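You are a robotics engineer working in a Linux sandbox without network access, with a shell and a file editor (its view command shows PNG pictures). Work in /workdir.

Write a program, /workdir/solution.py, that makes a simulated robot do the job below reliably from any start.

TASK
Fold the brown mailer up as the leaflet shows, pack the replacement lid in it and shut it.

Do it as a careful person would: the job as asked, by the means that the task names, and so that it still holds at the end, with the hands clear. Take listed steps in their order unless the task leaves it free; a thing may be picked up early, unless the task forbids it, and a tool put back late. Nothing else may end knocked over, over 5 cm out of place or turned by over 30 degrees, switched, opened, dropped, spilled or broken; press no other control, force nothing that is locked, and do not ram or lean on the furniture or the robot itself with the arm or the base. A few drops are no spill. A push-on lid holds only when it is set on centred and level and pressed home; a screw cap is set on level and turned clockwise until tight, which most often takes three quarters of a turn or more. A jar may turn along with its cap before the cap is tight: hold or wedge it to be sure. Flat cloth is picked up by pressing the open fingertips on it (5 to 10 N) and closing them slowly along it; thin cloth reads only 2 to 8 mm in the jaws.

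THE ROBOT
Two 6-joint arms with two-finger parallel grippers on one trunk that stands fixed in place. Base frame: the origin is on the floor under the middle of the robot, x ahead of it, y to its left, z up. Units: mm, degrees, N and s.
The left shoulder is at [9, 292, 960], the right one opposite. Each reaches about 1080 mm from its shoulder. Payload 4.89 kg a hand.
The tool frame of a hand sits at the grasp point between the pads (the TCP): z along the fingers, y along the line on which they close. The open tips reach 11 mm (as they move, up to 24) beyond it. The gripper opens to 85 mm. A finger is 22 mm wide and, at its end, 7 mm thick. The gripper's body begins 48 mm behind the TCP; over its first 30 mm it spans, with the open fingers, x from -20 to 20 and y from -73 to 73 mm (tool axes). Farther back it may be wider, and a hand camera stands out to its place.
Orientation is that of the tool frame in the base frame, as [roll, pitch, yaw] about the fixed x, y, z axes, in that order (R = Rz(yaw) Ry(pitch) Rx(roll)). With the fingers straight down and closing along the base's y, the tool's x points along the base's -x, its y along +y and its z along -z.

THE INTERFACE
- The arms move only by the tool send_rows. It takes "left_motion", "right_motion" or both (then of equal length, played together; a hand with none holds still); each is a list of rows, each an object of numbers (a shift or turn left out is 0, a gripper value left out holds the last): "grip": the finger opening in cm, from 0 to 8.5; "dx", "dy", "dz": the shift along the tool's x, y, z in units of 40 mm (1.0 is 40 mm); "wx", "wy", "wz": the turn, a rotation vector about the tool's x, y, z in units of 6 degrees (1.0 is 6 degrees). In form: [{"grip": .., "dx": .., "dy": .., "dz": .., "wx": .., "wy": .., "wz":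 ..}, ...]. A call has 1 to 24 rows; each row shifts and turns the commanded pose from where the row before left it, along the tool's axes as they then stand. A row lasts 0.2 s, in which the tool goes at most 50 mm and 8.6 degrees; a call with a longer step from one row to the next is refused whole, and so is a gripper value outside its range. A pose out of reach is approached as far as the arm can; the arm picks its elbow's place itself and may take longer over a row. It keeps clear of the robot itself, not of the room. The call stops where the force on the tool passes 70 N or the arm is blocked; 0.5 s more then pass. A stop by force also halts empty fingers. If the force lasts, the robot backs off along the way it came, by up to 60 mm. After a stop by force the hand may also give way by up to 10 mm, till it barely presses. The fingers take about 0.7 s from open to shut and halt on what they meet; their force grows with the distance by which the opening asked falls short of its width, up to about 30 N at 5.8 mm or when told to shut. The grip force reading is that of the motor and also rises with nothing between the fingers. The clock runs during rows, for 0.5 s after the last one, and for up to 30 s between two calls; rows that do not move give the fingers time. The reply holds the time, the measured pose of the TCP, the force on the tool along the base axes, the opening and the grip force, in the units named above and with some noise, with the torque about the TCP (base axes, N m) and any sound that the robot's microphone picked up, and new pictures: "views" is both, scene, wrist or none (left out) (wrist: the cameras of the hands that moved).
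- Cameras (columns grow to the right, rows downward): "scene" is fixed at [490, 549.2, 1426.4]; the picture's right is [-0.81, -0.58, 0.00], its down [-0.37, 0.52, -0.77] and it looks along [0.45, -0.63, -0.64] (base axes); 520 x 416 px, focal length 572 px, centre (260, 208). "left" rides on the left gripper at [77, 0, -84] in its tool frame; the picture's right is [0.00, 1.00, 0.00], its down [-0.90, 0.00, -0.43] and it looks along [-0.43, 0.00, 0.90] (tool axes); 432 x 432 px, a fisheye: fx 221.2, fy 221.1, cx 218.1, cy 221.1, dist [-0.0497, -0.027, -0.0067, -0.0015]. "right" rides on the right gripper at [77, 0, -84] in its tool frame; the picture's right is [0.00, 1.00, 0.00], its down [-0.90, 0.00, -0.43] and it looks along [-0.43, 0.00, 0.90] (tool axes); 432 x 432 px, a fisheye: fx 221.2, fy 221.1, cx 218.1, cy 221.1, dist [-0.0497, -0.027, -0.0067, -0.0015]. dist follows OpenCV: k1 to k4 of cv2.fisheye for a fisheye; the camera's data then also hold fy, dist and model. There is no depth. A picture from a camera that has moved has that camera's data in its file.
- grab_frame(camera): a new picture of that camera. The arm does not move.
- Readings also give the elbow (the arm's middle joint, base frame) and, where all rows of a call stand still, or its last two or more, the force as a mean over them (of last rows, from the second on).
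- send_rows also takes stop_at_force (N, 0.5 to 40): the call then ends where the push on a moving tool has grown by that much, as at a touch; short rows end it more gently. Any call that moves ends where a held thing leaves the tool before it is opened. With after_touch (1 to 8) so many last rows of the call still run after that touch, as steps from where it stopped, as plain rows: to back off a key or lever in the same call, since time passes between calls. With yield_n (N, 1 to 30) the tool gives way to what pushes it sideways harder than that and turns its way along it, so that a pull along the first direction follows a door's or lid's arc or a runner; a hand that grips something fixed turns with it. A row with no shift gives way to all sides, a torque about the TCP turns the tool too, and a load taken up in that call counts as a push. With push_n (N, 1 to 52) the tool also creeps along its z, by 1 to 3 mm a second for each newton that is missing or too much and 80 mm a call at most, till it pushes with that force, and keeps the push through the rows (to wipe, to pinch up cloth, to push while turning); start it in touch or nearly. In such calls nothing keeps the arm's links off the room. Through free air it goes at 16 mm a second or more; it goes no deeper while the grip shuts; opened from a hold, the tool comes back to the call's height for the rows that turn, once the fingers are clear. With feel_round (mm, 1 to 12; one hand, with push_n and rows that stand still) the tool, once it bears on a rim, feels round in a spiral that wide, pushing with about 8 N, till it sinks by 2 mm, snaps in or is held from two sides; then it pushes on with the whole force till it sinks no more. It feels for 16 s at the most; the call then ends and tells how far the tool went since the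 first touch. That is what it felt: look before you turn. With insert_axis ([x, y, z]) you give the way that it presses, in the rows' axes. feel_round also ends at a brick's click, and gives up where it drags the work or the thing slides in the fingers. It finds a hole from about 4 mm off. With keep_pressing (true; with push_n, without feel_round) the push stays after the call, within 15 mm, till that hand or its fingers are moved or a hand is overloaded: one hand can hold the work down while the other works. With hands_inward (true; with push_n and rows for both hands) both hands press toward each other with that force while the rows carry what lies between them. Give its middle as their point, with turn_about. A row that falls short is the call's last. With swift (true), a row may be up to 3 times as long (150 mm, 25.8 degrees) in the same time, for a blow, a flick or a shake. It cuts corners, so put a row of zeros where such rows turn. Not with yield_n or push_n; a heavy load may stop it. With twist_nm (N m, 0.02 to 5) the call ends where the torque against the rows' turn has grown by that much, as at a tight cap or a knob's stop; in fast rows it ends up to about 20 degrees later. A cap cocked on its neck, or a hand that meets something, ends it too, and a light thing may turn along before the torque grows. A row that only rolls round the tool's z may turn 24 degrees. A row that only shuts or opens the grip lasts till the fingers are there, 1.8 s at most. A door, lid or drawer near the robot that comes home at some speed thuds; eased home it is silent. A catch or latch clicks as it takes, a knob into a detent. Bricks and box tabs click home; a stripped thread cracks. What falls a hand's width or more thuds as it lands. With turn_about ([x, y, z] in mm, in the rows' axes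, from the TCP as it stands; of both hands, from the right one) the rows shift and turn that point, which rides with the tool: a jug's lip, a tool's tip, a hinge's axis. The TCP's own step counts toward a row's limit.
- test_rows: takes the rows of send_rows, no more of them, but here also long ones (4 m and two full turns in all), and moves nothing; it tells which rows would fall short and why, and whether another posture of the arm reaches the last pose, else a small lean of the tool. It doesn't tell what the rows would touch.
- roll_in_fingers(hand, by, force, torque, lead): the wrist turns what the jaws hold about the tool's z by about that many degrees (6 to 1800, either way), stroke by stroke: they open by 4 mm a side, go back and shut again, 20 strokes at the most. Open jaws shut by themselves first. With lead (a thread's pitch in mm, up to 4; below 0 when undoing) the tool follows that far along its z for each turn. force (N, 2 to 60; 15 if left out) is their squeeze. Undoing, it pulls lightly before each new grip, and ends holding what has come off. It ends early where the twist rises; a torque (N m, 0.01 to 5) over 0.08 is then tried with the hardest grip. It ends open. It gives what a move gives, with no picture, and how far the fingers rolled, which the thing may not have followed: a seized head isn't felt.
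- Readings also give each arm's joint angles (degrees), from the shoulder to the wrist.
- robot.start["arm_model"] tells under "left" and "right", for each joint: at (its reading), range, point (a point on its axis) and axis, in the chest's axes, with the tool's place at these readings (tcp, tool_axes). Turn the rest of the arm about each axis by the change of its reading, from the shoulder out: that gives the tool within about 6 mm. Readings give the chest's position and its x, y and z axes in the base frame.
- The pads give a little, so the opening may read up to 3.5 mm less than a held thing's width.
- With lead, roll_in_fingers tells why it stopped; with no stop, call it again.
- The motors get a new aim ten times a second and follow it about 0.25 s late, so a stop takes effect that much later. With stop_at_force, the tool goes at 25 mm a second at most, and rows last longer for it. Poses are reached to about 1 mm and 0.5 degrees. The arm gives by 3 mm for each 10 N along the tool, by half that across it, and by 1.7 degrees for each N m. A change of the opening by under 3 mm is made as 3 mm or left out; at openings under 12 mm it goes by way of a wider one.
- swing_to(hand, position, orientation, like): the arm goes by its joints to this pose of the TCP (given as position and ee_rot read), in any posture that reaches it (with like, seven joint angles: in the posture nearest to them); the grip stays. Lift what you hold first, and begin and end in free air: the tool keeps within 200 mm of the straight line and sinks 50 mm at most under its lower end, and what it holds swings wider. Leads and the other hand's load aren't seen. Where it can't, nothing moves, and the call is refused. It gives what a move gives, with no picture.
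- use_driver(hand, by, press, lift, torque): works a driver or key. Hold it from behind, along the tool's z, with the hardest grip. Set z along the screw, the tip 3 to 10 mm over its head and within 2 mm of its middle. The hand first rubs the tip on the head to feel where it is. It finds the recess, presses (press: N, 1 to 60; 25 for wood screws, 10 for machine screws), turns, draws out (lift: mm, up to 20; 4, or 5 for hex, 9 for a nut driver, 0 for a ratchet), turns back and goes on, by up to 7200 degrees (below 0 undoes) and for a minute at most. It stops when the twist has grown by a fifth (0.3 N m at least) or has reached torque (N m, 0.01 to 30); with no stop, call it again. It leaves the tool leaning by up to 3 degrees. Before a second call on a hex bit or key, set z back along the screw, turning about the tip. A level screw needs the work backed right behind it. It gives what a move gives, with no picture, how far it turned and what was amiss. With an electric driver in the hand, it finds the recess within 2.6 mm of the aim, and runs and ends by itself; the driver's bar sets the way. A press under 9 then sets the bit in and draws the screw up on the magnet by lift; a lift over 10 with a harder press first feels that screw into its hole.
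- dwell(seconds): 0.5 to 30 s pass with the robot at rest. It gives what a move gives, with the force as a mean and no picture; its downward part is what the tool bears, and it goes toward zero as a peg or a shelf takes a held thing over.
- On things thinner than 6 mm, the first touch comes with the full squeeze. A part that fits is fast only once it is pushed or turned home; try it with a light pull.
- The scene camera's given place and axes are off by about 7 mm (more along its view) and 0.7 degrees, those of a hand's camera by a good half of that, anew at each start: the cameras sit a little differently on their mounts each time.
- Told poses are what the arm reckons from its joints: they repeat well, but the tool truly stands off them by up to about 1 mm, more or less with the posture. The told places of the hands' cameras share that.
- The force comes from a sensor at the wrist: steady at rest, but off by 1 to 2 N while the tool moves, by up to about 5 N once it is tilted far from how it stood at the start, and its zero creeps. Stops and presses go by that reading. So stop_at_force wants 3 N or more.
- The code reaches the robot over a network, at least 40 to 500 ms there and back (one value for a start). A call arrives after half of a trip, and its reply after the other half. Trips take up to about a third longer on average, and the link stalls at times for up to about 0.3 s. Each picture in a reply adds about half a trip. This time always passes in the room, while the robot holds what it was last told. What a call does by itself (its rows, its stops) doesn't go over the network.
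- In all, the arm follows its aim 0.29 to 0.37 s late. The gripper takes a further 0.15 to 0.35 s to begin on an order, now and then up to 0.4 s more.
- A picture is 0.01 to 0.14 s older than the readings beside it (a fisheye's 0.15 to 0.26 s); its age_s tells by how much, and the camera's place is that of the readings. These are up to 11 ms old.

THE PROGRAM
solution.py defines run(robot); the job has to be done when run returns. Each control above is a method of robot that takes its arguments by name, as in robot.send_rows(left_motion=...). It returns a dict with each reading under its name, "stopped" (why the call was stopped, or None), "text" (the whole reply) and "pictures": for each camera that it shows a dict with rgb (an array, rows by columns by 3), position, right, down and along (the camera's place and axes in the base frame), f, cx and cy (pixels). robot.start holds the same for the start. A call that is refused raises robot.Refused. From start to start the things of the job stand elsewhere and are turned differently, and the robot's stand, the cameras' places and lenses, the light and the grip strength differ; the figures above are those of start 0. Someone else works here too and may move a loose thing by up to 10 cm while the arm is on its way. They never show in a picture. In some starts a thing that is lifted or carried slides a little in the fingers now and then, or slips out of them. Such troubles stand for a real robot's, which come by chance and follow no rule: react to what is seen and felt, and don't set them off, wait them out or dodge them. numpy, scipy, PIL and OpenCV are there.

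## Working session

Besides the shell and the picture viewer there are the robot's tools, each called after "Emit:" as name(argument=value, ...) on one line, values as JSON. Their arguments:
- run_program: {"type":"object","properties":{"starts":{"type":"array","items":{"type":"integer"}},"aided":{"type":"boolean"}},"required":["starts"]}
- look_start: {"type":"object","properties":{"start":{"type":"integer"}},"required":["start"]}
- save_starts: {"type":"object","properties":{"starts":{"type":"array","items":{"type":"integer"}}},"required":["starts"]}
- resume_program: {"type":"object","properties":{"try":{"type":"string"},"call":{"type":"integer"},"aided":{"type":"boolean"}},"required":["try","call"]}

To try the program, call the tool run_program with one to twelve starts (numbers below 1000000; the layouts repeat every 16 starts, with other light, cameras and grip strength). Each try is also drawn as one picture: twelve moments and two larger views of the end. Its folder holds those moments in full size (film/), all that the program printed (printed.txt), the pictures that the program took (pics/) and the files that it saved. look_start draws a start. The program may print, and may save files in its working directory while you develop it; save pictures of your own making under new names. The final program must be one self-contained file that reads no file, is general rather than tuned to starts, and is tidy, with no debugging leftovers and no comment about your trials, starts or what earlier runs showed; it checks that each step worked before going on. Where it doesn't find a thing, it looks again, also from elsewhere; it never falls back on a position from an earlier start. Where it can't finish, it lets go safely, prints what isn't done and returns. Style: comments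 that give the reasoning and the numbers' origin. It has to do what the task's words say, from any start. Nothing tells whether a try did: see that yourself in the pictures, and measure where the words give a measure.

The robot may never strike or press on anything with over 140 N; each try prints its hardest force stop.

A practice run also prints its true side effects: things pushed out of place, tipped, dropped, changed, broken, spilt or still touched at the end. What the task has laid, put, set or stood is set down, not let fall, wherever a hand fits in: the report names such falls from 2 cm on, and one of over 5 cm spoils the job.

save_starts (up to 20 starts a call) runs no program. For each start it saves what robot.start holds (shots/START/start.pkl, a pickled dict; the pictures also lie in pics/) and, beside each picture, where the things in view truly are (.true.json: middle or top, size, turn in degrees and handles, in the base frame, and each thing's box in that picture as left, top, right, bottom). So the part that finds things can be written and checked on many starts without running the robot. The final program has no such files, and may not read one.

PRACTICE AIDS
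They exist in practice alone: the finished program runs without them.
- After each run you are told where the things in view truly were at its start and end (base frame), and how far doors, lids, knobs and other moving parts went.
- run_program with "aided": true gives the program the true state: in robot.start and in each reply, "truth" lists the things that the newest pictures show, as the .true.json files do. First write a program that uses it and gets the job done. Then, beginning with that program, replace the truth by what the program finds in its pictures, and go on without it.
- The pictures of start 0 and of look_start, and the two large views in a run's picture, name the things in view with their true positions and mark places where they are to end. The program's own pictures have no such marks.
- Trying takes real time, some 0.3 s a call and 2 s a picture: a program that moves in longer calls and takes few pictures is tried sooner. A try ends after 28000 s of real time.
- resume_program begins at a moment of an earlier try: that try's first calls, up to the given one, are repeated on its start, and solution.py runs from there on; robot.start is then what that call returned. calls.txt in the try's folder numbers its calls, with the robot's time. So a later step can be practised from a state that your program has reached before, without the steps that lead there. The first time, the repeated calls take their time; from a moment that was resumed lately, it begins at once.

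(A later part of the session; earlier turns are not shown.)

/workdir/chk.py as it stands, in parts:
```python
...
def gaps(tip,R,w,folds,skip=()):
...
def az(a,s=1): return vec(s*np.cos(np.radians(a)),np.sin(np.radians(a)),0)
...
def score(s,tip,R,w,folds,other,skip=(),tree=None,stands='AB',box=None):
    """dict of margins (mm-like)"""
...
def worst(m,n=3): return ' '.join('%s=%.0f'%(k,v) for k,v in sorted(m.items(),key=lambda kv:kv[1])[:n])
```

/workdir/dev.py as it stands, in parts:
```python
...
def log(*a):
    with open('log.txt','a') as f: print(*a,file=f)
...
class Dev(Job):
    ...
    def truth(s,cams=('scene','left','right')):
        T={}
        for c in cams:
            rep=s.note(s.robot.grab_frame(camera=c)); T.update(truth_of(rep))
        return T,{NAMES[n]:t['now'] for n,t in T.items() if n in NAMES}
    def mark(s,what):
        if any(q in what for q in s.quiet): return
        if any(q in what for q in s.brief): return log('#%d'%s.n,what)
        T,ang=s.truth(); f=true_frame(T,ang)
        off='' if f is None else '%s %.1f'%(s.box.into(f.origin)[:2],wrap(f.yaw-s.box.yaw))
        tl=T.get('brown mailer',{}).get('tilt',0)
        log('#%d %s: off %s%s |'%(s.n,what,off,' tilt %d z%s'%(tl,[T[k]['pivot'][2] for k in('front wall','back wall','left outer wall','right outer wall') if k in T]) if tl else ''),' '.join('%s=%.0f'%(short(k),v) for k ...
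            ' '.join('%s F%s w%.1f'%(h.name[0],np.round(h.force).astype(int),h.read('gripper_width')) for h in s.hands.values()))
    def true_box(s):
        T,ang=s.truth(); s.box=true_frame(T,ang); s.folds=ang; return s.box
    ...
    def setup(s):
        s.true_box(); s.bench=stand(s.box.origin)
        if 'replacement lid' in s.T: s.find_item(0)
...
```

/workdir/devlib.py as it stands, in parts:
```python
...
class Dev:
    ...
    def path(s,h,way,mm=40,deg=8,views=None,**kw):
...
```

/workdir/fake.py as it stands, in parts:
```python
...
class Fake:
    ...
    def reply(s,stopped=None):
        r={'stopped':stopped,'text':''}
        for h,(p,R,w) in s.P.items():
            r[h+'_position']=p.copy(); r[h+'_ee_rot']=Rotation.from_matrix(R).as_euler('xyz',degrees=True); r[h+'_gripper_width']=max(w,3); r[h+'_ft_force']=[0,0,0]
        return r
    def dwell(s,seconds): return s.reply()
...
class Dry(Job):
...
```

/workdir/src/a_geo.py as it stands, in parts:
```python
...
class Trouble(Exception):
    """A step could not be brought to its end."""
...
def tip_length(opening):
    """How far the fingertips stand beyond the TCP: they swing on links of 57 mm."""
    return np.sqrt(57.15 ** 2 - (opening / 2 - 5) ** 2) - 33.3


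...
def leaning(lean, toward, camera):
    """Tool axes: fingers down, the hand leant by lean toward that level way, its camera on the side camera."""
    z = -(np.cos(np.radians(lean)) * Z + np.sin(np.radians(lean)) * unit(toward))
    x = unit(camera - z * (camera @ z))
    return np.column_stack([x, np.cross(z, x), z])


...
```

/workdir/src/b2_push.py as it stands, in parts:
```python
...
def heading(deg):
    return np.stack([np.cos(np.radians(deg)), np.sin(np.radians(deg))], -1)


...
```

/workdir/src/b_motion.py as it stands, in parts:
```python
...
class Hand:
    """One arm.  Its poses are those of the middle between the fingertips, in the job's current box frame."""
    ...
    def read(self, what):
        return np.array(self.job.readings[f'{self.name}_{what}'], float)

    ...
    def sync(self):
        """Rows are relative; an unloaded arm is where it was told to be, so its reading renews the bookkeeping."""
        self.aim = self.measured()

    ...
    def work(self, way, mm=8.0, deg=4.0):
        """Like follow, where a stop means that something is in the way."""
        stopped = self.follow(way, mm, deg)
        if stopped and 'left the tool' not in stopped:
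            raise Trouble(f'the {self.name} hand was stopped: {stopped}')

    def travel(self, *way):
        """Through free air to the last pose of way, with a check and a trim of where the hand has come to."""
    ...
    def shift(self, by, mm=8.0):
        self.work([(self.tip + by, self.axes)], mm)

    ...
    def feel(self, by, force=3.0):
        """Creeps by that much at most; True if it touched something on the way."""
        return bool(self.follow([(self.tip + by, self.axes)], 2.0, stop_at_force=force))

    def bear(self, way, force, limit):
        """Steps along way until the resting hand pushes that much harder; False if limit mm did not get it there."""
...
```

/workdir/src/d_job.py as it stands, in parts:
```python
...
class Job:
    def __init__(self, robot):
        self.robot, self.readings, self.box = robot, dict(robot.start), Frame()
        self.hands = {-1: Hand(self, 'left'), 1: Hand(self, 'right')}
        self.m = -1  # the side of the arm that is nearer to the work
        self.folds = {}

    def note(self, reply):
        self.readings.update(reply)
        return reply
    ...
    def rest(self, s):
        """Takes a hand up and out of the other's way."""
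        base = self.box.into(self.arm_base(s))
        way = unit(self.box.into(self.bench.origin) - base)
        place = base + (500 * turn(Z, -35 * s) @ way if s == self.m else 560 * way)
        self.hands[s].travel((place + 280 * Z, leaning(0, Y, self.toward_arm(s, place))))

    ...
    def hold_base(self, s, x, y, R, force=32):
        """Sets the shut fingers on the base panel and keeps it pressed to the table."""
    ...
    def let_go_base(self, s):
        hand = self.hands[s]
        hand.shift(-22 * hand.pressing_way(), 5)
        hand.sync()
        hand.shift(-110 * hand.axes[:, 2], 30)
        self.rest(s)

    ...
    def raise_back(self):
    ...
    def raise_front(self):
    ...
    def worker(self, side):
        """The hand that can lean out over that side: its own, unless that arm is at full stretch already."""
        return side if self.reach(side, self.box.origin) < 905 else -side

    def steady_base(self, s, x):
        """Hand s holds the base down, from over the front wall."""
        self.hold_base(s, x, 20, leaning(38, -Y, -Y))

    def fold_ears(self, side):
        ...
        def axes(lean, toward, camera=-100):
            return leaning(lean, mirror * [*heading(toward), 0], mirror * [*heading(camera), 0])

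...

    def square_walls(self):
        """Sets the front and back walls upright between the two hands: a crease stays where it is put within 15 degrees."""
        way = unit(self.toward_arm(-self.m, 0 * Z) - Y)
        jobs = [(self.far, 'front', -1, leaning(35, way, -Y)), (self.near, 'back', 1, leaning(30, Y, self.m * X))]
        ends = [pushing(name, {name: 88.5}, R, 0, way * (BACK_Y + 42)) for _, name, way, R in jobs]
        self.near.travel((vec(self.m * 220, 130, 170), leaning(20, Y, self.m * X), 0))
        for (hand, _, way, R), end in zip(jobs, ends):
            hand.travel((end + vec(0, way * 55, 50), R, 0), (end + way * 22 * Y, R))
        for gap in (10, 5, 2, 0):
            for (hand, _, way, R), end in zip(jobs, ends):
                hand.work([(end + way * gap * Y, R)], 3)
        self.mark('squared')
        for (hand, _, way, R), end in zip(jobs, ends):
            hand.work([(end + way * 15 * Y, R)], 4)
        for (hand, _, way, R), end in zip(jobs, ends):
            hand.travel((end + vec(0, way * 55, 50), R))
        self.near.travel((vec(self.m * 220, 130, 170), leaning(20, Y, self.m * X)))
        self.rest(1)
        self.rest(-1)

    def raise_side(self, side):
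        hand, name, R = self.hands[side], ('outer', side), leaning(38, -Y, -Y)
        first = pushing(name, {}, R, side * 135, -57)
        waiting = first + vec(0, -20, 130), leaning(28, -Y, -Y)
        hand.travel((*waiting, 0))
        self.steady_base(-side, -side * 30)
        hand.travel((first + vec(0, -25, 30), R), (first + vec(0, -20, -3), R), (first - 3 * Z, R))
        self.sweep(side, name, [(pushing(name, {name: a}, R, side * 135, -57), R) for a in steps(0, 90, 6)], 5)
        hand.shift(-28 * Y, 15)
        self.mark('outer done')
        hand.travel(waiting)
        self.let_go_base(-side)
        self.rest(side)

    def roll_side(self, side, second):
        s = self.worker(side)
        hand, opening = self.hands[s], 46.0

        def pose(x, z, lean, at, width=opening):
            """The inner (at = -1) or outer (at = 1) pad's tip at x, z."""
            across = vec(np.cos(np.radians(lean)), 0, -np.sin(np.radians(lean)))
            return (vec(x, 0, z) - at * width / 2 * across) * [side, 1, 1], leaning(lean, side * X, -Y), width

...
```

Emit:
resume_program(try="029_start3", call=480, aided=true)

```text
start 3: the program ran to its end; ended at 707 s after 75 calls; force stops 0; side effects: post box is still touched; post box left front ear is still touched; picture: runs/039_start3/film.png
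truly, at the start (base frame, mm): brown mailer middle [598.0, 566.0, 741.0], turned 8.0 degrees; replacement lid middle [691.0, 350.0, 756.0], turned 157.0 degrees; brown mailer inside top [597.0, 570.0, 743.0], turned 8.0 degrees; brown mailer left wall top middle [444.0, 544.0, 741.0], turned to 0.0 degrees (shut 90.0, open 0.0); brown mailer left outer wall middle [476.0, 549.0, 741.0], turned to -0.0 degrees (shut 90.0, open 0.0); brown mailer left inner wall middle [413.0, 540.0, 741.0], turned to 0.0 degrees (shut 90.0, open 0.0); brown mailer left back ear middle [472.0, 633.0, 741.0], turned to 0.0 degrees (shut 90.0, open 0.0); brown mailer left front ear middle [496.0, 467.0, 741.0], turned to -0.0 degrees (shut 90.0, open 0.0); brown mailer back wall middle [586.0, 651.0, 741.0], turned to -0.0 degrees (shut 90.0, open 0.0); brown mailer left lid wing middle [471.0, 720.0, 741.0], turned to 0.0 degrees (shut 90.0, open 0.0); brown mailer front wall middle [610.0, 482.0, 741.0], turned to 0.0 degrees (shut 90.0, open 0.0); brown mailer lid middle [574.0, 734.0, 741.0], turned to -0.0 degrees (shut 90.0, open 0.0); brown mailer right outer wall middle [719.0, 584.0, 741.0], turned to -0.0 degrees (shut 90.0, open 0.0); brown mailer right back ear middle [699.0, 666.0, 741.0], turned to 0.0 degrees (shut 90.0, open 0.0); brown mailer tuck flap middle [562.0, 814.0, 741.0], turned to -0.0 degrees (shut 90.0, open 0.0); brown mailer right front ear middle [723.0, 499.0, 741.0], turned to -0.0 degrees (shut 90.0, open 0.0)
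truly, at the end (base frame, mm): brown mailer middle [579.0, 370.0, 741.0], turned -39.0 degrees; brown mailer inside top [582.0, 373.0, 743.0], turned -39.0 degrees; brown mailer right wall top middle [649.0, 312.0, 801.0], turned to 74.0 degrees (shut 90.0, open 0.0); brown mailer left back ear middle [529.0, 457.0, 772.0], turned to 79.3 degrees (shut 90.0, open 0.0); brown mailer left front ear middle [487.0, 403.0, 770.0], turned to 83.7 degrees (shut 90.0, open 0.0); brown mailer left outer wall middle [491.0, 442.0, 762.0], turned to 45.4 degrees (shut 90.0, open 0.0); brown mailer right inner wall middle [646.0, 315.0, 773.0], turned to 105.0 degrees (shut 90.0, open 0.0); brown mailer back wall middle [617.0, 416.0, 770.0], turned to 83.0 degrees (shut 90.0, open 0.0); brown mailer right outer wall middle [652.0, 310.0, 771.0], turned to 89.7 degrees (shut 90.0, open 0.0); brown mailer right back ear middle [671.0, 340.0, 772.0], turned to 89.5 degrees (shut 90.0, open 0.0); brown mailer front wall middle [543.0, 325.0, 770.0], turned to 87.6 degrees (shut 90.0, open 0.0); brown mailer right lid wing middle [710.0, 366.0, 853.0], turned to 2.8 degrees (shut 90.0, open 0.0); brown mailer left wall top middle [474.0, 456.0, 785.0], turned to -0.1 degrees (shut 90.0, open 0.0); brown mailer left inner wall middle [456.0, 470.0, 808.0], turned to -0.0 degrees (shut 90.0, open 0.0); brown mailer lid middle [631.0, 432.0, 851.0], turned to -11.3 degrees (shut 90.0, open 0.0); brown mailer left lid wing middle [551.0, 497.0, 852.0], turned to 1.0 degrees (shut 90.0, open 0.0)
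truly, parts that move: brown mailer left wall top turns from 90 (shut) to 0 (open) degrees: 0 at the start, -0.1 to 0 on the way, -0.1 at the end; brown mailer left outer wall turns from 90 (shut) to 0 (open) degrees: -0 at the start, -0 to 47.2 on the way, 45.4 at the end; brown mailer left inner wall turns from 90 (shut) to 0 (open) degrees: 0 at the start, 0 to 0 on the way, -0 at the end; brown mailer left back ear turns from 90 (shut) to 0 (open) degrees: 0 at the start, 0 to 79.8 on the way, 79.3 at the end; brown mailer left front ear turns from 90 (shut) to 0 (open) degrees: -0 at the start, -0 to 85.7 on the way, 83.7 at the end; brown mailer back wall turns from 90 (shut) to 0 (open) degrees: -0 at the start, -0 to 83 on the way, 83 at the end; brown mailer left lid wing turns from 90 (shut) to 0 (open) degrees: 0 at the start, 0 to 1 on the way, 1 at the end; brown mailer front wall turns from 90 (shut) to 0 (open) degrees: 0 at the start, 0 to 87.6 on the way, 87.6 at the end
```

```bash
cd /workdir && ./lastlog 260
```

```text
/workdir/runs/039_start3/
10 75 [87.1  0.1 22.9] [88.7, 72.5, 91.2, 89.4, None] 82.7 87.2 [-2.2  0.5  1.8] tab 70.31 5.44
14 79 [91.2 -0.2 23.6] [89.0, 72.5, 97.0, 89.4, None] 82.7 87.2 [-2.   0.8  0.4] tab 76.08 3.84
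18 83 [93.5  0.2 23.8] [89.3, 72.4, 100.5, 89.4, 89.4] 82.7 87.2 [-5.   0.7  0.2] tab 79.53 3.18
22 85 [94.9 -0.1 24. ] [89.5, 70.6, 104.0, 89.5, 89.4] 82.7 87.2 [-6.1  0.5 -0.4] tab 81.34 3.13
26 86 [97.1 -0.1 24.1] [89.8, 69.6, 108.3, 89.5, 89.5] 82.7 87.3 [-6.4  0.6  1.7] tab 84.77 2.94
30 87 [97.5  0.  23.8] [89.8, 69.6, 108.5, 89.5, 89.5] 82.7 87.3 [-7.2  0.9  4.1] tab 84.97 2.93
34 88 [98.3  0.3 22.7] [90.0, 69.5, 110.5, 89.5, 89.5] 82.7 87.3 [-8.6 -1.1  4.9] tab 86.93 2.88
38 89 [99.   0.3 22.3] [90.0, 69.8, 110.2, 89.5, 89.5] 82.7 87.3 [-7.6  0.   4.2] tab 86.92 2.85
42 90 [99.2  0.6 21.2] [89.9, 70.2, 109.9, 89.5, 89.5] 82.7 87.4 [-9.5 -1.   5.2] tab 87.01 2.81
46 91 [99.7  0.7 20.4] [89.9, 70.9, 109.2, 89.5, 89.5] 82.7 87.4 [-13.1  -0.7   6.7] tab 86.98 2.74
50 92 [100.3   0.7  19.6] [89.9, 72.3, 107.9, 89.5, 89.5] 82.8 87.5 [-14.4  -0.4   7.9] tab 87.03 2.58
54 93 [100.7   1.   17.6] [89.8, 73.0, 107.2, 89.5, 89.5] 82.8 87.5 [-14.3  -0.8   8.2] tab 87.01 2.51
58 93 [100.7   0.8  16.2] [89.8, 73.8, 106.4, 89.5, 89.5] 82.9 87.5 [-14.3  -0.8   8.3] tab 86.98 2.42
62 93 [100.8   0.9  14.1] [89.8, 74.5, 105.7, 89.5, 89.5] 82.9 87.6 [-15.1   1.6   7.6] tab 86.96 2.34
66 91 [100.5   0.6  11.8] [89.8, 74.9, 105.3, 89.5, 89.5] 83.0 87.6 [-11.5   0.7   6.2] tab 86.94 2.29
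70 89 [100.    0.3   9. ] [89.8, 75.0, 105.2, 89.5, 89.5] 83.0 87.6 [-6.1  0.1  3.6] tab 86.94 2.28
#75 free: off [ 1.9 -0.1] 0.6 | Lbe=79 Lfe=84 Lo=45 Rbe=90 Rfe=90 Ri=105 Ro=90 Rt=74 Rw=3 back=83 front=88 lid=-11 | l F[0 0 0] w24.4 r F[ 4 -1 32] w0.0
```

```bash
cd /workdir && tail -1 runs/039_start3/calls.txt && cat > solution.py <<'E'
import sys,time
sys.path.insert(0,'/workdir')
from dev import *
def run(robot):
    j=Dev(robot); j.setup(); hand=j.hands[-1]; hand.opening=24; side=1
    def m(w):
        T,ang=j.truth(); log(j.n,w,hand.true_tip,[ang.get((k,1)) for k in('outer','top','inner','front ear','back ear')],ang.get('back'),ang.get('front'),hand.force)
    try:
        R=leaning(10,X,-Y)
        hand.travel((vec(95,0,100),R,0)); hand.travel((vec(89,0,72),R))
        for z in (64,62,60,58,56,54,52,50):
            hand.work([(vec(89,0,z),R)]*2); m(z)
        hand.shift(50*Z); m('free'); robot.dwell(seconds=10); m('later')
    except Trouble as e: log('TROUBLE',e); j.mark('trouble')
E
```

```text
555 707.4 s grab_frame
```

Emit:
resume_program(try="039_start3", call=555, aided=true)

```text
start 3: the program ran to its end; ended at 736 s after 49 calls; force stops 0; side effects: post box is still touched; post box left front ear is still touched; picture: runs/040_start3/film.png
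truly, at the start (base frame, mm): brown mailer middle [598.0, 566.0, 741.0], turned 8.0 degrees; replacement lid middle [691.0, 350.0, 756.0], turned 157.0 degrees; brown mailer inside top [597.0, 570.0, 743.0], turned 8.0 degrees; brown mailer left wall top middle [444.0, 544.0, 741.0], turned to 0.0 degrees (shut 90.0, open 0.0); brown mailer left outer wall middle [476.0, 549.0, 741.0], turned to -0.0 degrees (shut 90.0, open 0.0); brown mailer left inner wall middle [413.0, 540.0, 741.0], turned to 0.0 degrees (shut 90.0, open 0.0); brown mailer left back ear middle [472.0, 633.0, 741.0], turned to 0.0 degrees (shut 90.0, open 0.0); brown mailer left front ear middle [496.0, 467.0, 741.0], turned to -0.0 degrees (shut 90.0, open 0.0); brown mailer back wall middle [586.0, 651.0, 741.0], turned to -0.0 degrees (shut 90.0, open 0.0); brown mailer left lid wing middle [471.0, 720.0, 741.0], turned to 0.0 degrees (shut 90.0, open 0.0); brown mailer front wall middle [610.0, 482.0, 741.0], turned to 0.0 degrees (shut 90.0, open 0.0); brown mailer lid middle [574.0, 734.0, 741.0], turned to -0.0 degrees (shut 90.0, open 0.0); brown mailer right outer wall middle [719.0, 584.0, 741.0], turned to -0.0 degrees (shut 90.0, open 0.0); brown mailer right back ear middle [699.0, 666.0, 741.0], turned to 0.0 degrees (shut 90.0, open 0.0); brown mailer tuck flap middle [562.0, 814.0, 741.0], turned to -0.0 degrees (shut 90.0, open 0.0); brown mailer right front ear middle [723.0, 499.0, 741.0], turned to -0.0 degrees (shut 90.0, open 0.0)
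truly, at the end (base frame, mm): brown mailer middle [579.0, 370.0, 741.0], turned -39.0 degrees; replacement lid middle [920.0, 339.0, 756.0], turned 163.0 degrees; brown mailer inside top [582.0, 373.0, 743.0], turned -39.0 degrees; brown mailer left back ear middle [528.0, 454.0, 770.0], turned to 82.5 degrees (shut 90.0, open 0.0); brown mailer left front ear middle [486.0, 403.0, 770.0], turned to 82.9 degrees (shut 90.0, open 0.0); brown mailer right wall top middle [649.0, 313.0, 800.0], turned to 80.4 degrees (shut 90.0, open 0.0); brown mailer back wall middle [616.0, 415.0, 771.0], turned to 87.4 degrees (shut 90.0, open 0.0); brown mailer left outer wall middle [489.0, 443.0, 760.0], turned to 40.4 degrees (shut 90.0, open 0.0); brown mailer right lid wing middle [704.0, 361.0, 854.0], turned to 2.8 degrees (shut 90.0, open 0.0); brown mailer front wall middle [543.0, 325.0, 770.0], turned to 87.7 degrees (shut 90.0, open 0.0); brown mailer right inner wall middle [646.0, 316.0, 772.0], turned to 98.8 degrees (shut 90.0, open 0.0); brown mailer right outer wall middle [652.0, 311.0, 771.0], turned to 89.6 degrees (shut 90.0, open 0.0); brown mailer left wall top middle [470.0, 458.0, 781.0], turned to -0.1 degrees (shut 90.0, open 0.0); brown mailer lid middle [625.0, 426.0, 853.0], turned to -11.4 degrees (shut 90.0, open 0.0); brown mailer left lid wing middle [544.0, 491.0, 854.0], turned to 1.0 degrees (shut 90.0, open 0.0); brown mailer left inner wall middle [451.0, 473.0, 802.0], turned to -0.0 degrees (shut 90.0, open 0.0)
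truly, parts that move: brown mailer left wall top turns from 90 (shut) to 0 (open) degrees: 0 at the start, -0.1 to 0 on the way, -0.1 at the end; brown mailer left outer wall turns from 90 (shut) to 0 (open) degrees: -0 at the start, -0 to 47.2 on the way, 40.4 at the end; brown mailer left inner wall turns from 90 (shut) to 0 (open) degrees: 0 at the start, 0 to 0 on the way, -0 at the end; brown mailer left back ear turns from 90 (shut) to 0 (open) degrees: 0 at the start, 0 to 82.5 on the way, 82.5 at the end; brown mailer left front ear turns from 90 (shut) to 0 (open) degrees: -0 at the start, -0 to 85.7 on the way, 82.9 at the end; brown mailer back wall turns from 90 (shut) to 0 (open) degrees: -0 at the start, -0 to 87.4 on the way, 87.4 at the end; brown mailer left lid wing turns from 90 (shut) to 0 (open) degrees: 0 at the start, 0 to 1 on the way, 1 at the end; brown mailer front wall turns from 90 (shut) to 0 (open) degrees: 0 at the start, 0 to 87.7 on the way, 87.7 at the end
```

```bash
cd /workdir && ./lastlog 260
```

```text
/workdir/runs/040_start3/
13 64 [88.7  0.1 64.1] [89.7, 74.0, 105.0, 89.5, 89.5] 83.0 87.6 [-0.  -0.3  1.3]
17 62 [88.8 -0.4 62.7] [89.7, 74.0, 105.0, 89.5, 89.5] 83.0 87.6 [ 0.1 -0.4  1.1]
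21 60 [88.5 -0.  61.8] [89.7, 74.5, 104.5, 89.5, 89.5] 83.0 87.6 [-0.  -1.7  5.8]
25 58 [88.6  0.1 61.6] [89.6, 76.0, 103.1, 89.5, 89.5] 83.0 87.6 [-1.  -0.5  8.7]
29 56 [88.8  0.2 61.3] [89.6, 78.0, 101.2, 89.5, 89.4] 83.1 87.6 [-2.2 -0.8 13.2]
33 54 [89.1  0.2 61.1] [89.5, 80.3, 98.9, 89.5, 89.4] 83.2 87.6 [-4.  -1.7 18.2]
   TEXT heard: click, click
37 52 [89.3  0.3 61. ] [89.5, 80.5, 98.7, 89.5, 89.5] 85.5 87.7 [-4.  -1.6 20.8]
41 50 [89.3  0.3 61. ] [89.5, 80.5, 98.7, 89.5, 89.5] 86.1 87.7 [-3.2 -1.7 25.2]
45 free [ 88.3  -0.2 100. ] [89.6, 80.4, 98.8, 89.5, None] 87.1 87.7 [ 0.4 -0.3  0.2]
48 later [ 88.3  -0.2 100. ] [89.6, 80.4, 98.8, None, None] 87.4 87.7 [ 0.4 -0.3  0.2]
```

```bash
cd /workdir
python3 - <<'E'
s=open('src/d_job.py').read()
s=s[:s.index("    def roll_side(self, side, second):")]
a=s.index("    def square_walls(self):"); b=s.index("    def raise_side(self, side):")
open('my/square_walls.txt','w').write(s[a:b])
s=s[:a]+s[b:]
s+='''    def grip_wall(self, s, side):
        """Hand s takes a finished side wall from above; the shutting jaws also draw the box square."""
        hand, R = self.hands[s], leaning(30, -Y, -Y)
        tip = vec(side * 90, 8, 36)
        hand.travel((tip - 130 * R[:, 2], R, 40), (tip, R))
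        hand.work([(tip, R, 0)] * 2)
        if not 6 < hand.read('gripper_width') < 13:
            raise Trouble('the side wall is not between the fingers')

    def let_go_wall(self, s):
        hand = self.hands[s]
        hand.work([(hand.tip, hand.axes, 40)])
        hand.sync()
        hand.shift(-130 * hand.axes[:, 2], 30)
        self.rest(s)

    def roll_side(self, side, second):
        """Rolls the inner wall over the ears and latches its tabs in the base."""
        s = self.worker(side)
        hand, mirror = self.hands[s], vec(side, 1, 1)

        def pad(at, x, z, lean, width):
            """The inner (at = -1) or outer (at = 1) pad's tip at x, z."""
            across = vec(np.cos(np.radians(lean)), 0, -np.sin(np.radians(lean)))
            return (vec(x, 0, z) - at * width / 2 * across) * mirror, leaning(lean, side * X, -Y), width

        waiting = pad(-1, 150, 270, 12, 46)
        hand.travel(waiting)
        if second:
            self.grip_wall(-s, -side)
        else:
            self.steady_base(-s, -side * 45)
        self.clicks = 0
        hand.travel(pad(-1, 203, 150, 10, 46), pad(-1, 203, 68, 10, 46))
        hand.work([pad(-1, *p, 46) for p in ((175, 82, 14), (150, 93, 20), (125, 100, 26), (101, 101, 30))])
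        hand.work([pad(-1, x, z, 30, 46) for x, z in ((85, 101), (70, 95), (60, 82), (56, 66))], 5)
        self.mark('inner level')
        # The inner pad wipes down the wall as the jaws close: its drag folds the narrow top strip flat.
        for z, lean, width in ((35, 25, 46), (27, 20, 41), (19, 14, 34), (13, 7, 27)):
            hand.work([pad(1, 95.5, z + 3, lean, width)] * 2 + [pad(1, 95.5, z, lean, width)], 3, 2)
        self.note(self.robot.dwell(seconds=3))
        self.mark('inner down')
        # Wiping upward helps the tabs over the base; wiping down again draws them into their slots.
        hand.work([pad(-1, *p, 27) for p in ((72, 20, 4), (77, 23, 1), (82, 25, -2), (86, 26, -2))], 2)
        self.mark('tabs over')
        hand.work([pad(-1, *p, 27) for p in ((89, 25, -2), (91, 22, -2), (92, 12, -2))], 1.5)
        self.mark('tabs in')
        hand.work([pad(-1, 80, 12, 0, 27), pad(-1, 78, 80, 0, 27)], 12)
        self.mark('let go')
        R = leaning(-6, side * X, -Y)
        hand.travel((vec(side * 86, 0, 80), R, 0), (vec(side * 86, 0, 68), R))
        hand.feel(-12 * Z, 3)
        hand.bear(-Z, 20, 14)
        self.mark(f'pressed {self.clicks}')
        hand.shift(20 * Z)
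        hand.travel(waiting)
        if second:
            self.let_go_wall(-s)
        else:
            self.let_go_base(-s)
        self.rest(s)
'''
s=s.replace("""        self.folds = {}

    def note(self, reply):
""","""        self.folds, self.clicks = {}, 0

    def note(self, reply):
        self.clicks += sum(line.count('click') for line in reply.get('text', '').splitlines() if line.startswith('heard'))
""")
open('src/d_job.py','w').write(s)
E
cat > t1.py <<'E'
from fake import *
import fake
Hand.bear=lambda *a: True
for st in 'BA':
    f={'front':88,'back':88,'lid':-10,'flap':3}; f.update({(n,s):90 for n in('front ear','back ear','outer','top','inner') for s in(1,-1)})
    j=Dry(st,f); j.limit=30
    og=fake.gaps; fake.gaps=lambda *a: [g for g in og(*a) if not (g[1]=='fing' and g[2][0] in 'LR' or g[1]=='fing' and g[2]=='base')]
    j.roll_side(1,False); j.mark('end')
    Fake.reply0=Fake.reply
    def rep(s,stopped=None):
        r=Fake.reply0(s,stopped)
        for h in('left','right'): r[h+'_gripper_width']=max(r[h+'_gripper_width'],9)
        return r
    Fake.reply=rep
    j.roll_side(-1,True); j.mark('end');  fake.gaps=og; Fake.reply=Fake.reply0
E
time python3 t1.py
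```

```text
B inner level :: r:link-Lfe=-3[-45 20  9] r:link-Li=-3[-45 20 17] r:link-Lo=-3[-45 20  9] r:link-Lt=-3[-45 20  9] r:link-front=10[-45 20  9]
B inner down :: l:link-Ro=5[82 0 18] l:link-Rt=7[82 0 18] l:hands=26[82 0 15] l:arms w2.w2=28[82 0 15] l:link-Rbe=10[82 0 15] l:link-Rfe=10[82 0 15]
B tabs over :: l:arms w2.w2=13[97 0 26] l:link-Rt=4[99 0 26] l:link-Ri=5[99 0 26] l:link-Ro=6[83 0 16] l:hands=26[83 0 16]
B tabs in :: l:link-Rt=-3[105  0 21] l:link-Ri=-3[105  0 17] l:link-Ro=1[105  0 12] l:arms w2.w2=9[105  0 12] l:link-Rbe=3[105  0 12] l:link-Rfe=3[105  0 12]
B let go :: l:arms w2.w2=9[94 0 12] l:link-Ri=5[94 0 12] l:link-Rt=6[94 0 12] l:hands=26[94 0 12] l:link-Rbe=9[94 0 12] l:link-Rfe=9[94 0 12]
B pressed 0 :: l:arms w2.w3=23[86 0 62]
B end :: r:link-Lfe=-3[-45 21 13] r:link-Li=-3[-45 21 13] r:link-Lo=-3[-45 21 13] r:link-Lt=-3[-45 21 13] l:arms w2.w3=28[86 0 69]
B inner level :: r:link-Rt=2[90 9 35] r:link-Ri=3[90 9 35] r:link-Ro=3[90 9 35] r:link-Rfe=9[90 9 35]
B inner down :: l:link-Lo=5[-82  0 18] l:link-Lt=7[-82  0 18] l:link-Lfe=10[-82  0 15] l:link-Lbe=10[-82  0 15]
B tabs over :: l:link-Lt=4[-99  0 26] l:link-Li=5[-99  0 26] l:link-Lo=6[-83  0 16]
B tabs in :: l:link-Lt=-3[-105  0  21] l:link-Li=-3[-105  0  17] l:link-Lo=1[-105  0  12] l:link-Lbe=3[-105  0  12] l:link-Lfe=3[-105  0  12]
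B let go :: l:link-Li=5[-94  0 12] l:link-Lt=6[-94  0 12] l:link-Lbe=9[-94  0 12] l:link-Lfe=9[-94  0 12]
B pressed 0 :: 
B end :: 
A inner level :: l:link-Lt=-3[-45 20  9] l:link-Lo=-3[-45 20  9] l:link-Li=-3[-45 20 17] l:link-Lfe=-3[-45 20  9] l:link-front=10[-45 20  9]
A inner down :: r:link-Ro=5[82 0 15] r:link-Rt=7[82 0 18] r:hands=26[82 0 15] r:link-Rfe=10[82 0 15] r:link-Rbe=10[82 0 15]
A tabs over :: r:link-Rt=4[99 0 26] r:link-Ri=5[99 0 26] r:link-Ro=6[83 0 16] r:hands=26[83 0 16]
A tabs in :: r:link-Rt=-3[105  0 21] r:link-Ri=-3[105  0 17] r:link-Ro=1[105  0 12] r:link-Rfe=3[105  0 12] r:link-Rbe=3[105  0 12]
A let go :: r:link-Ri=5[94 0 12] r:link-Rt=6[94 0 12] r:hands=26[94 0 12] r:link-Rbe=9[94 0 12] r:link-Rfe=9[94 0 12]
A pressed 0 :: 
A end :: l:link-Lfe=-3[-45 21 13] l:link-Li=-3[-45 21 13] l:link-Lo=-3[-45 21 13] l:link-Lt=-3[-45 21 13]
A inner level :: r:link-Rt=2[90 9 35] r:link-Ri=3[90 9 35] r:link-Ro=3[90 9 35] r:link-Rfe=9[90 9 35]
A inner down :: l:link-Lo=5[-82  0 18] l:link-Lt=7[-82  0 18] l:link-Lbe=10[-82  0 15] l:link-Lfe=10[-82  0 15]
A tabs over :: l:link-Lt=4[-99  0 26] l:link-Li=5[-99  0 26] l:link-Lo=6[-83  0 16]
A tabs in :: l:link-Lt=-3[-105  0  21] l:link-Li=-3[-105  0  17] l:link-Lo=1[-105  0  12] l:link-Lbe=3[-105  0  12] l:link-Lfe=3[-105  0  12]
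A let go :: l:link-Li=5[-94  0 12] l:link-Lt=6[-94  0 12] l:link-Lfe=9[-94  0 12] l:link-Lbe=9[-94  0 12]
A pressed 0 :: 
A end :: 
real	0m7.993s
user	0m7.930s
sys	0m0.119s
```

```bash
cd /workdir && cat > t2.py <<'E'
from chk import *
import itertools
f={'front':90,'back':88,'lid':-10,'flap':3}; f.update({(n,s):90 for n in('front ear','back ear') for s in(1,-1)}); f['outer',-1]=50
for x,y,lean,a in ((-45,20,38,-90),(-45,30,45,-90),(-60,30,45,-90),(-60,36,48,-90),(-45,30,45,-75),(-45,30,45,-105),(-30,30,45,-90)):
    R=leaning(lean,az(a),-Y); other=(vec(x,y,8),R,0)
    o=[]
    for tip,Rw,w in ((vec(105,0,12),leaning(-2,X,-Y),27),(vec(82,0,15),leaning(7,X,-Y),27),(vec(86,0,62),leaning(-6,X,-Y),0)):
        m=score(-1,tip,Rw,w,None,other,stands='B'); o.append(worst({k:v*2 for k,v in m.items()},2))
    print(x,y,lean,a,o,[(round(g),p,n) for g,p,n in gaps(*other,f)[1:3]], worst(score(1,*other,None,None,stands='B'),2))
E
python3 t2.py
```

```text
-45 20 38 -90 ['armsB w2/w2=9 hands=18', 'hands=16 armsB w2/w2=29', 'armsB w2/w3=23 hands=30'] [(-3, 'link', 'Lfe'), (8, 'link', 'front')] lowB=32 farB=45
-45 30 45 -90 ['hands=21 armsB w2/w2=31', 'hands=18 armsB w2/w2=50', 'hands=35 armsB w2/w3=51'] [(-3, 'link', 'Lfe'), (4, 'link', 'front')] lowB=15 farB=47
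-60 30 45 -90 ['hands=33 armsB w2/w2=38', 'hands=31 armsB w2/w2=58', 'hands=44 armsB w2/w3=54'] [(-3, 'link', 'Lfe'), (4, 'link', 'front')] lowB=15 farB=44
-60 36 48 -90 ['hands=34 armsB w2/w2=47', 'hands=31 armsB cam/w1=62', 'hands=46 armsB w2/w3=65'] [(-3, 'link', 'Lfe'), (0, 'body', 'front')] lowB=7 farB=43
-45 30 45 -75 ['armsB w2/w2=13 hands=14', 'hands=7 armsB w2/w2=28', 'hands=13 armsB cam/w2=34'] [(-3, 'link', 'front'), (-1, 'body', 'front')] lowB=18 farB=50
-45 30 45 -105 ['hands=37 armsB cam/w1=56', 'hands=31 armsB cam/w1=55', 'hands=39 armsB cam/w1=62'] [(-3, 'link', 'Lfe'), (1, 'link', 'Lbe')] lowB=18 farB=38
-30 30 45 -90 ['hands=11 armsB w2/w2=24', 'hands=7 armsB w2/w2=43', 'hands=25 armsB w2/w3=49'] [(-3, 'link', 'Lfe'), (4, 'link', 'front')] lowB=15 farB=49
```

```bash
cd /workdir && python3 - <<'E'
s=open('src/d_job.py').read()
s=s.replace("self.hold_base(s, x, 20, leaning(38, -Y, -Y))","self.hold_base(s, x, 27, leaning(42, -Y, -Y))")
s=s.replace("            self.steady_base(-s, -side * 45)\n        self.clicks","            self.steady_base(-s, -side * 38)\n        self.clicks")
open('src/d_job.py','w').write(s)
E
cat > solution.py <<'E'
import sys,time
sys.path.insert(0,'/workdir')
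from dev import *
def run(robot):
    j=Dev(robot); j.setup(); j.hands[-1].opening=0; j.quiet=('edge','flap','chain','ear done')
    try:
        j.raise_back(); j.true_box(); j.raise_front(); j.true_box(); j.mark('walls')
        j.fold_ears(1); j.true_box(); j.fold_ears(-1); j.true_box(); j.mark('ears')
        j.raise_side(-1); j.raise_side(1); j.mark('outer'); j.true_box()
        j.roll_side(1,False); j.true_box(); j.roll_side(-1,True); j.mark('end')
    except Trouble as e: log('TROUBLE',e); j.mark('trouble')
E
```

```text
(no output)
```

Emit:
resume_program(try="021_start3", call=94, aided=true)

```text
start 3: the program ran to its end; ended at 515 s after 231 calls; force stops 0; side effects: post box is still touched; picture: runs/041_start3/film.png
truly, at the start (base frame, mm): brown mailer middle [598.0, 566.0, 741.0], turned 8.0 degrees; replacement lid middle [691.0, 350.0, 756.0], turned 157.0 degrees; brown mailer inside top [597.0, 570.0, 743.0], turned 8.0 degrees; brown mailer left wall top middle [444.0, 544.0, 741.0], turned to 0.0 degrees (shut 90.0, open 0.0); brown mailer left outer wall middle [476.0, 549.0, 741.0], turned to -0.0 degrees (shut 90.0, open 0.0); brown mailer left inner wall middle [413.0, 540.0, 741.0], turned to 0.0 degrees (shut 90.0, open 0.0); brown mailer left back ear middle [472.0, 633.0, 741.0], turned to 0.0 degrees (shut 90.0, open 0.0); brown mailer left front ear middle [496.0, 467.0, 741.0], turned to -0.0 degrees (shut 90.0, open 0.0); brown mailer back wall middle [586.0, 651.0, 741.0], turned to -0.0 degrees (shut 90.0, open 0.0); brown mailer left lid wing middle [471.0, 720.0, 741.0], turned to 0.0 degrees (shut 90.0, open 0.0); brown mailer front wall middle [610.0, 482.0, 741.0], turned to 0.0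 degrees (shut 90.0, open 0.0); brown mailer lid middle [574.0, 734.0, 741.0], turned to -0.0 degrees (shut 90.0, open 0.0); brown mailer right outer wall middle [719.0, 584.0, 741.0], turned to -0.0 degrees (shut 90.0, open 0.0); brown mailer right back ear middle [699.0, 666.0, 741.0], turned to 0.0 degrees (shut 90.0, open 0.0); brown mailer tuck flap middle [562.0, 814.0, 741.0], turned to -0.0 degrees (shut 90.0, open 0.0); brown mailer right front ear middle [723.0, 499.0, 741.0], turned to -0.0 degrees (shut 90.0, open 0.0)
truly, at the end (base frame, mm): brown mailer middle [571.0, 365.0, 741.0], turned -47.0 degrees; brown mailer inside top [574.0, 368.0, 743.0], turned -47.0 degrees; brown mailer back wall middle [617.0, 408.0, 770.0], turned to 76.8 degrees (shut 90.0, open 0.0); brown mailer right back ear middle [660.0, 326.0, 774.0], turned to 90.0 degrees (shut 90.0, open 0.0); brown mailer front wall middle [529.0, 326.0, 770.0], turned to 88.1 degrees (shut 90.0, open 0.0); brown mailer right front ear middle [610.0, 276.0, 770.0], turned to 85.3 degrees (shut 90.0, open 0.0); brown mailer left front ear middle [486.0, 408.0, 770.0], turned to 91.8 degrees (shut 90.0, open 0.0); brown mailer right outer wall middle [654.0, 276.0, 742.0], turned to 0.1 degrees (shut 90.0, open 0.0); brown mailer left outer wall middle [487.0, 455.0, 742.0], turned to 0.1 degrees (shut 90.0, open 0.0); brown mailer left wall top middle [465.0, 479.0, 742.0], turned to -0.0 degrees (shut 90.0, open 0.0); brown mailer left inner wall middle [444.0, 502.0, 742.0], turned to -0.0 degrees (shut 90.0, open 0.0); brown mailer lid middle [637.0, 427.0, 849.0], turned to -8.6 degrees (shut 90.0, open 0.0); brown mailer left back ear middle [538.0, 458.0, 774.0], turned to 89.6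 degrees (shut 90.0, open 0.0); brown mailer right wall top middle [676.0, 252.0, 742.0], turned to 0.1 degrees (shut 90.0, open 0.0); brown mailer right lid wing middle [707.0, 352.0, 850.0], turned to 0.0 degrees (shut 90.0, open 0.0); brown mailer right inner wall middle [698.0, 229.0, 742.0], turned to 0.1 degrees (shut 90.0, open 0.0)
truly, parts that move: brown mailer left wall top turns from 90 (shut) to 0 (open) degrees: 0 at the start, 0 to 0 on the way, -0 at the end; brown mailer left outer wall turns from 90 (shut) to 0 (open) degrees: -0 at the start, -0 to 0.1 on the way, 0.1 at the end; brown mailer left inner wall turns from 90 (shut) to 0 (open) degrees: 0 at the start, 0 to 0 on the way, -0 at the end; brown mailer left back ear turns from 90 (shut) to 0 (open) degrees: 0 at the start, -49.2 to 150.6 on the way, 89.6 at the end; brown mailer left front ear turns from 90 (shut) to 0 (open) degrees: -0 at the start, -56.2 to 154.1 on the way, 91.8 at the end; brown mailer back wall turns from 90 (shut) to 0 (open) degrees: -0 at the start, -0 to 152.2 on the way, 76.8 at the end; brown mailer left lid wing turns from 90 (shut) to 0 (open) degrees: 0 at the start, 0 to 0 on the way, 0 at the end; brown mailer front wall turns from 90 (shut) to 0 (open) degrees: 0 at the start, 0 to 154.1 on the way, 88.1 at the end
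```

```bash
cd /workdir && ./lastlog 260
```

```text
/workdir/runs/041_start3/
#68 back held [-18.8  16.3  22. ] [-20.   17.   23.2]: off [ 0.3 -2.5] 0.1 | Lbe=-49 Rbe=-49 back=152 flap=3 lid=-23 | l F[-2  4 20] w0.0 r F[ 2 -4 32] w0.0
#72 back done: off [ 0.4 -2.4] 0.1 | Lbe=-25 Rbe=-25 back=89 flap=3 lid=-9 | l F[0 1 1] w0.0 r F[ 2 -5 33] w0.0
#101 front held [ 40.  -16.7  26.4] [ 40.  -18.8  26.4]: off [-0.1  0.8] 0.4 | Lbe=-25 Lfe=-56 Rbe=-25 Rfe=-56 back=88 flap=3 front=154 lid=-9 | l F[ 1  1 32] w0.0 r F[ 2 -5  6] w0.0
#105 front done: off [-0.2  0.8] 0.4 | Lbe=-25 Lfe=-30 Rbe=-25 Rfe=-30 back=88 flap=3 front=92 lid=-9 | l F[ 1  1 32] w0.0 r F[ 1 -2 -2] w0.0
#119 walls: off [0. 0.] 0.0 | Lbe=-25 Lfe=-30 Rfe=-30 back=88 flap=3 front=91 lid=-9 | l F[0 0 0] w0.0 r F[0 0 0] w0.0
#137 front ear held: off [-0.2 -0.3] 0.2 | Lbe=-25 Lfe=-30 Rbe=-25 Rfe=152 back=87 front=82 | l F[1 0 2] w0.0 r F[ 2 -1 32] w0.0
#148 back ear held: off [-0.5 -0.9] -0.2 | Lbe=-25 Lfe=-30 Rbe=152 Rfe=91 back=78 front=81 lid=-9 | l F[ 1 -1  0] w0.0 r F[ 2 -2 32] w0.0
#185 front ear held: off [ 0.6 -1.6] -2.2 | Lbe=-25 Lfe=154 Rbe=90 Rfe=88 back=77 flap=3 front=87 lid=-9 | l F[-1  1  0] w0.0 r F[ 3  2 31] w0.0
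#195 back ear held: off [ 0.6 -1.7] -2.8 | Lbe=151 Lfe=92 Rbe=90 Rfe=86 back=77 front=88 lid=-9 | l F[-1  0 -2] w0.0 r F[ 3  0 31] w0.0
#215 ears: off [0. 0.] 0.0 | Lbe=90 Lfe=92 Rfe=85 back=77 flap=3 front=88 lid=-9 | l F[0 0 0] w0.0 r F[0 0 0] w0.0
   TEXT left hand out of reach, approached as far as the arm can: row 4 (row 4: the arm would meet the robot's body; short by 22.0 mm and 0.0 degrees)
   TEXT left hand out of reach, approached as far as the arm can: row 1 (row 1: the arm would meet the robot's body; short by 16.0 mm and 0.0 degrees)
   TEXT left hand out of reach, approached as far as the arm can: row 1 (row 1: the arm would meet the robot's body; short by 17.0 mm and 0.0 degrees)
   TEXT left hand out of reach, approached as far as the arm can: row 1 (row 1: the arm would meet the robot's body; short by 17.0 mm and 0.0 degrees)
TROUBLE the left hand cannot reach its place
#231 trouble: off [-0.1 -0.1] -0.0 | Lbe=90 Lfe=92 Rbe=90 Rfe=85 back=77 front=88 lid=-9 | l F[ 0  0 -2] w0.0 r F[ 2  0 32] w0.0
```

```bash
cd /workdir && cat >> dev.py <<'E'
def probe(j,hand,tip,R,w=0):
    p,R0=hand.aim; Re=j.box.axes@R; pe=j.box.out(tip)-Re[:,2]*tip_length(w)
    row=dict(zip(('dx','dy','dz','wx','wy','wz'),map(float,[*R0.T@(pe-p)/40,*np.degrees(Rotation.from_matrix(R0.T@Re).as_rotvec())/6])))
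    return j.robot.test_rows(**{hand.name+'_motion':[row]})['text'],pe,Re
E
cat > solution.py <<'E'
import sys,time,re
sys.path.insert(0,'/workdir')
from dev import *
def run(robot):
    j=Dev(robot); j.setup(); h=j.hands[-1]; h.opening=0
    h.travel((vec(-135,-60,140),leaning(25,-Y,-Y)))
    out=[]
    for lean,a in ((38,-90),(30,-90),(38,-70),(38,-110),(45,-90),(30,-135),(20,180)):
      for cam in (-90,-45):
        o=''
        for x,y,z in ((-135,-82,30),(-135,-110,30),(-160,-82,30),(-135,-110,100),(-135,-140,30),(-200,-110,30)):
            t,p,R=probe(j,h,vec(x,y,z),leaning(lean,vec(*heading(a),0),vec(*heading(cam),0)))
            m=re.search(r'short by ([\d.]+)',t); out.append((p,R,t))
            o+=' %s%s'%(m.group(1) if m else '-', 'B' if 'body' in t else 'A' if 'other arm' in t else '')
        log(lean,a,cam,o)
    log(t); pickle.dump(out,open('probe.pkl','wb'))
E
```

```text
(no output)
```

Emit:
resume_program(try="041_start3", call=325, aided=true)

```text
start 3: the program ran to its end; ended at 525 s after 93 calls; force stops 0; side effects: post box is still touched; picture: runs/042_start3/film.png
truly, at the start (base frame, mm): brown mailer middle [598.0, 566.0, 741.0], turned 8.0 degrees; replacement lid middle [691.0, 350.0, 756.0], turned 157.0 degrees; brown mailer inside top [597.0, 570.0, 743.0], turned 8.0 degrees; brown mailer left wall top middle [444.0, 544.0, 741.0], turned to 0.0 degrees (shut 90.0, open 0.0); brown mailer left outer wall middle [476.0, 549.0, 741.0], turned to -0.0 degrees (shut 90.0, open 0.0); brown mailer left inner wall middle [413.0, 540.0, 741.0], turned to 0.0 degrees (shut 90.0, open 0.0); brown mailer left back ear middle [472.0, 633.0, 741.0], turned to 0.0 degrees (shut 90.0, open 0.0); brown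 mailer left front ear middle [496.0, 467.0, 741.0], turned to -0.0 degrees (shut 90.0, open 0.0); brown mailer back wall middle [586.0, 651.0, 741.0], turned to -0.0 degrees (shut 90.0, open 0.0); brown mailer left lid wing middle [471.0, 720.0, 741.0], turned to 0.0 degrees (shut 90.0, open 0.0); brown mailer front wall middle [610.0, 482.0, 741.0], turned to 0.0 degrees (shut 90.0, open 0.0); brown mailer lid middle [574.0, 734.0, 741.0], turned to -0.0 degrees (shut 90.0, open 0.0); brown mailer right outer wall middle [719.0, 584.0, 741.0], turned to -0.0 degrees (shut 90.0, open 0.0); brown mailer right back ear middle [699.0, 666.0, 741.0], turned to 0.0 degrees (shut 90.0, open 0.0); brown mailer tuck flap middle [562.0, 814.0, 741.0], turned to -0.0 degrees (shut 90.0, open 0.0); brown mailer right front ear middle [723.0, 499.0, 741.0], turned to -0.0 degrees (shut 90.0, open 0.0)
truly, at the end (base frame, mm): brown mailer middle [571.0, 365.0, 741.0], turned -47.0 degrees; brown mailer inside top [574.0, 368.0, 743.0], turned -47.0 degrees; brown mailer back wall middle [617.0, 408.0, 770.0], turned to 76.8 degrees (shut 90.0, open 0.0); brown mailer right back ear middle [660.0, 326.0, 774.0], turned to 90.0 degrees (shut 90.0, open 0.0); brown mailer front wall middle [529.0, 326.0, 770.0], turned to 88.1 degrees (shut 90.0, open 0.0); brown mailer right front ear middle [610.0, 276.0, 770.0], turned to 85.3 degrees (shut 90.0, open 0.0); brown mailer right outer wall middle [654.0, 276.0, 742.0], turned to 0.1 degrees (shut 90.0, open 0.0); brown mailer lid middle [637.0, 427.0, 849.0], turned to -8.6 degrees (shut 90.0, open 0.0); brown mailer left back ear middle [538.0, 458.0, 774.0], turned to 89.6 degrees (shut 90.0, open 0.0); brown mailer left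 front ear middle [486.0, 408.0, 770.0], turned to 91.8 degrees (shut 90.0, open 0.0); brown mailer right wall top middle [676.0, 252.0, 742.0], turned to 0.1 degrees (shut 90.0, open 0.0); brown mailer right lid wing middle [707.0, 352.0, 850.0], turned to 0.0 degrees (shut 90.0, open 0.0); brown mailer left outer wall middle [487.0, 455.0, 742.0], turned to 0.1 degrees (shut 90.0, open 0.0); brown mailer right inner wall middle [698.0, 229.0, 742.0], turned to 0.1 degrees (shut 90.0, open 0.0); brown mailer left lid wing middle [567.0, 503.0, 850.0], turned to 0.0 degrees (shut 90.0, open 0.0); brown mailer left wall top middle [465.0, 479.0, 742.0], turned to -0.0 degrees (shut 90.0, open 0.0)
truly, parts that move: brown mailer left wall top turns from 90 (shut) to 0 (open) degrees: 0 at the start, 0 to 0 on the way, -0 at the end; brown mailer left outer wall turns from 90 (shut) to 0 (open) degrees: -0 at the start, -0 to 0.1 on the way, 0.1 at the end; brown mailer left inner wall turns from 90 (shut) to 0 (open) degrees: 0 at the start, 0 to 0 on the way, -0 at the end; brown mailer left back ear turns from 90 (shut) to 0 (open) degrees: 0 at the start, -49.2 to 150.6 on the way, 89.6 at the end; brown mailer left front ear turns from 90 (shut) to 0 (open) degrees: -0 at the start, -56.2 to 154.1 on the way, 91.8 at the end; brown mailer back wall turns from 90 (shut) to 0 (open) degrees: -0 at the start, -0 to 152.2 on the way, 76.8 at the end; brown mailer left lid wing turns from 90 (shut) to 0 (open) degrees: 0 at the start, 0 to 0 on the way, 0 at the end; brown mailer front wall turns from 90 (shut) to 0 (open) degrees: 0 at the start, 0 to 154.1 on the way, 88.1 at the end
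```

```bash
cd /workdir && ./lastlog 460
```

```text
/workdir/runs/042_start3/
38 -90 -90  - 51.0B 57.0B 13.0B 69.0B 90.0B
38 -90 -45  39.0B 60.0B 64.0B 18.0B 77.0B 94.0B
30 -90 -90  - 29.0B 40.0B - 50.0B 80.0B
30 -90 -45  - 32.0B 42.0B - 54.0B 80.0B
38 -70 -90  - - - - - 59.0B
38 -70 -45  - - - - - 72.0B
38 -110 -90  66.0B 77.0B 75.0B 34.0B 91.0B 102.0B
38 -110 -45  66.0B 77.0B 75.0B 34.0B 90.0B 101.0B
45 -90 -90  - 63.0B 67.0B 26.0B 81.0B 97.0B
45 -90 -45  63.0B 75.0B 75.0B 34.0B 91.0B 103.0B
30 -135 -90  59.0B 68.0B 68.0B 28.0B 82.0B 96.0B
30 -135 -45  52.0B 63.0B 61.0B 24.0B 77.0B 90.0B
20 180 -90  - - - - 31.0B 55.0B
20 180 -45  - - - - 19.0B 35.0B
left hand would fall short: row 1 (row 1: the arm would meet the robot's body; short by 35.0 mm and 14.0 degrees; no clear posture reaches the last pose from here; it does with the tool turned by [-15.0, 1.0, -4.0] degrees about the base axes)
```

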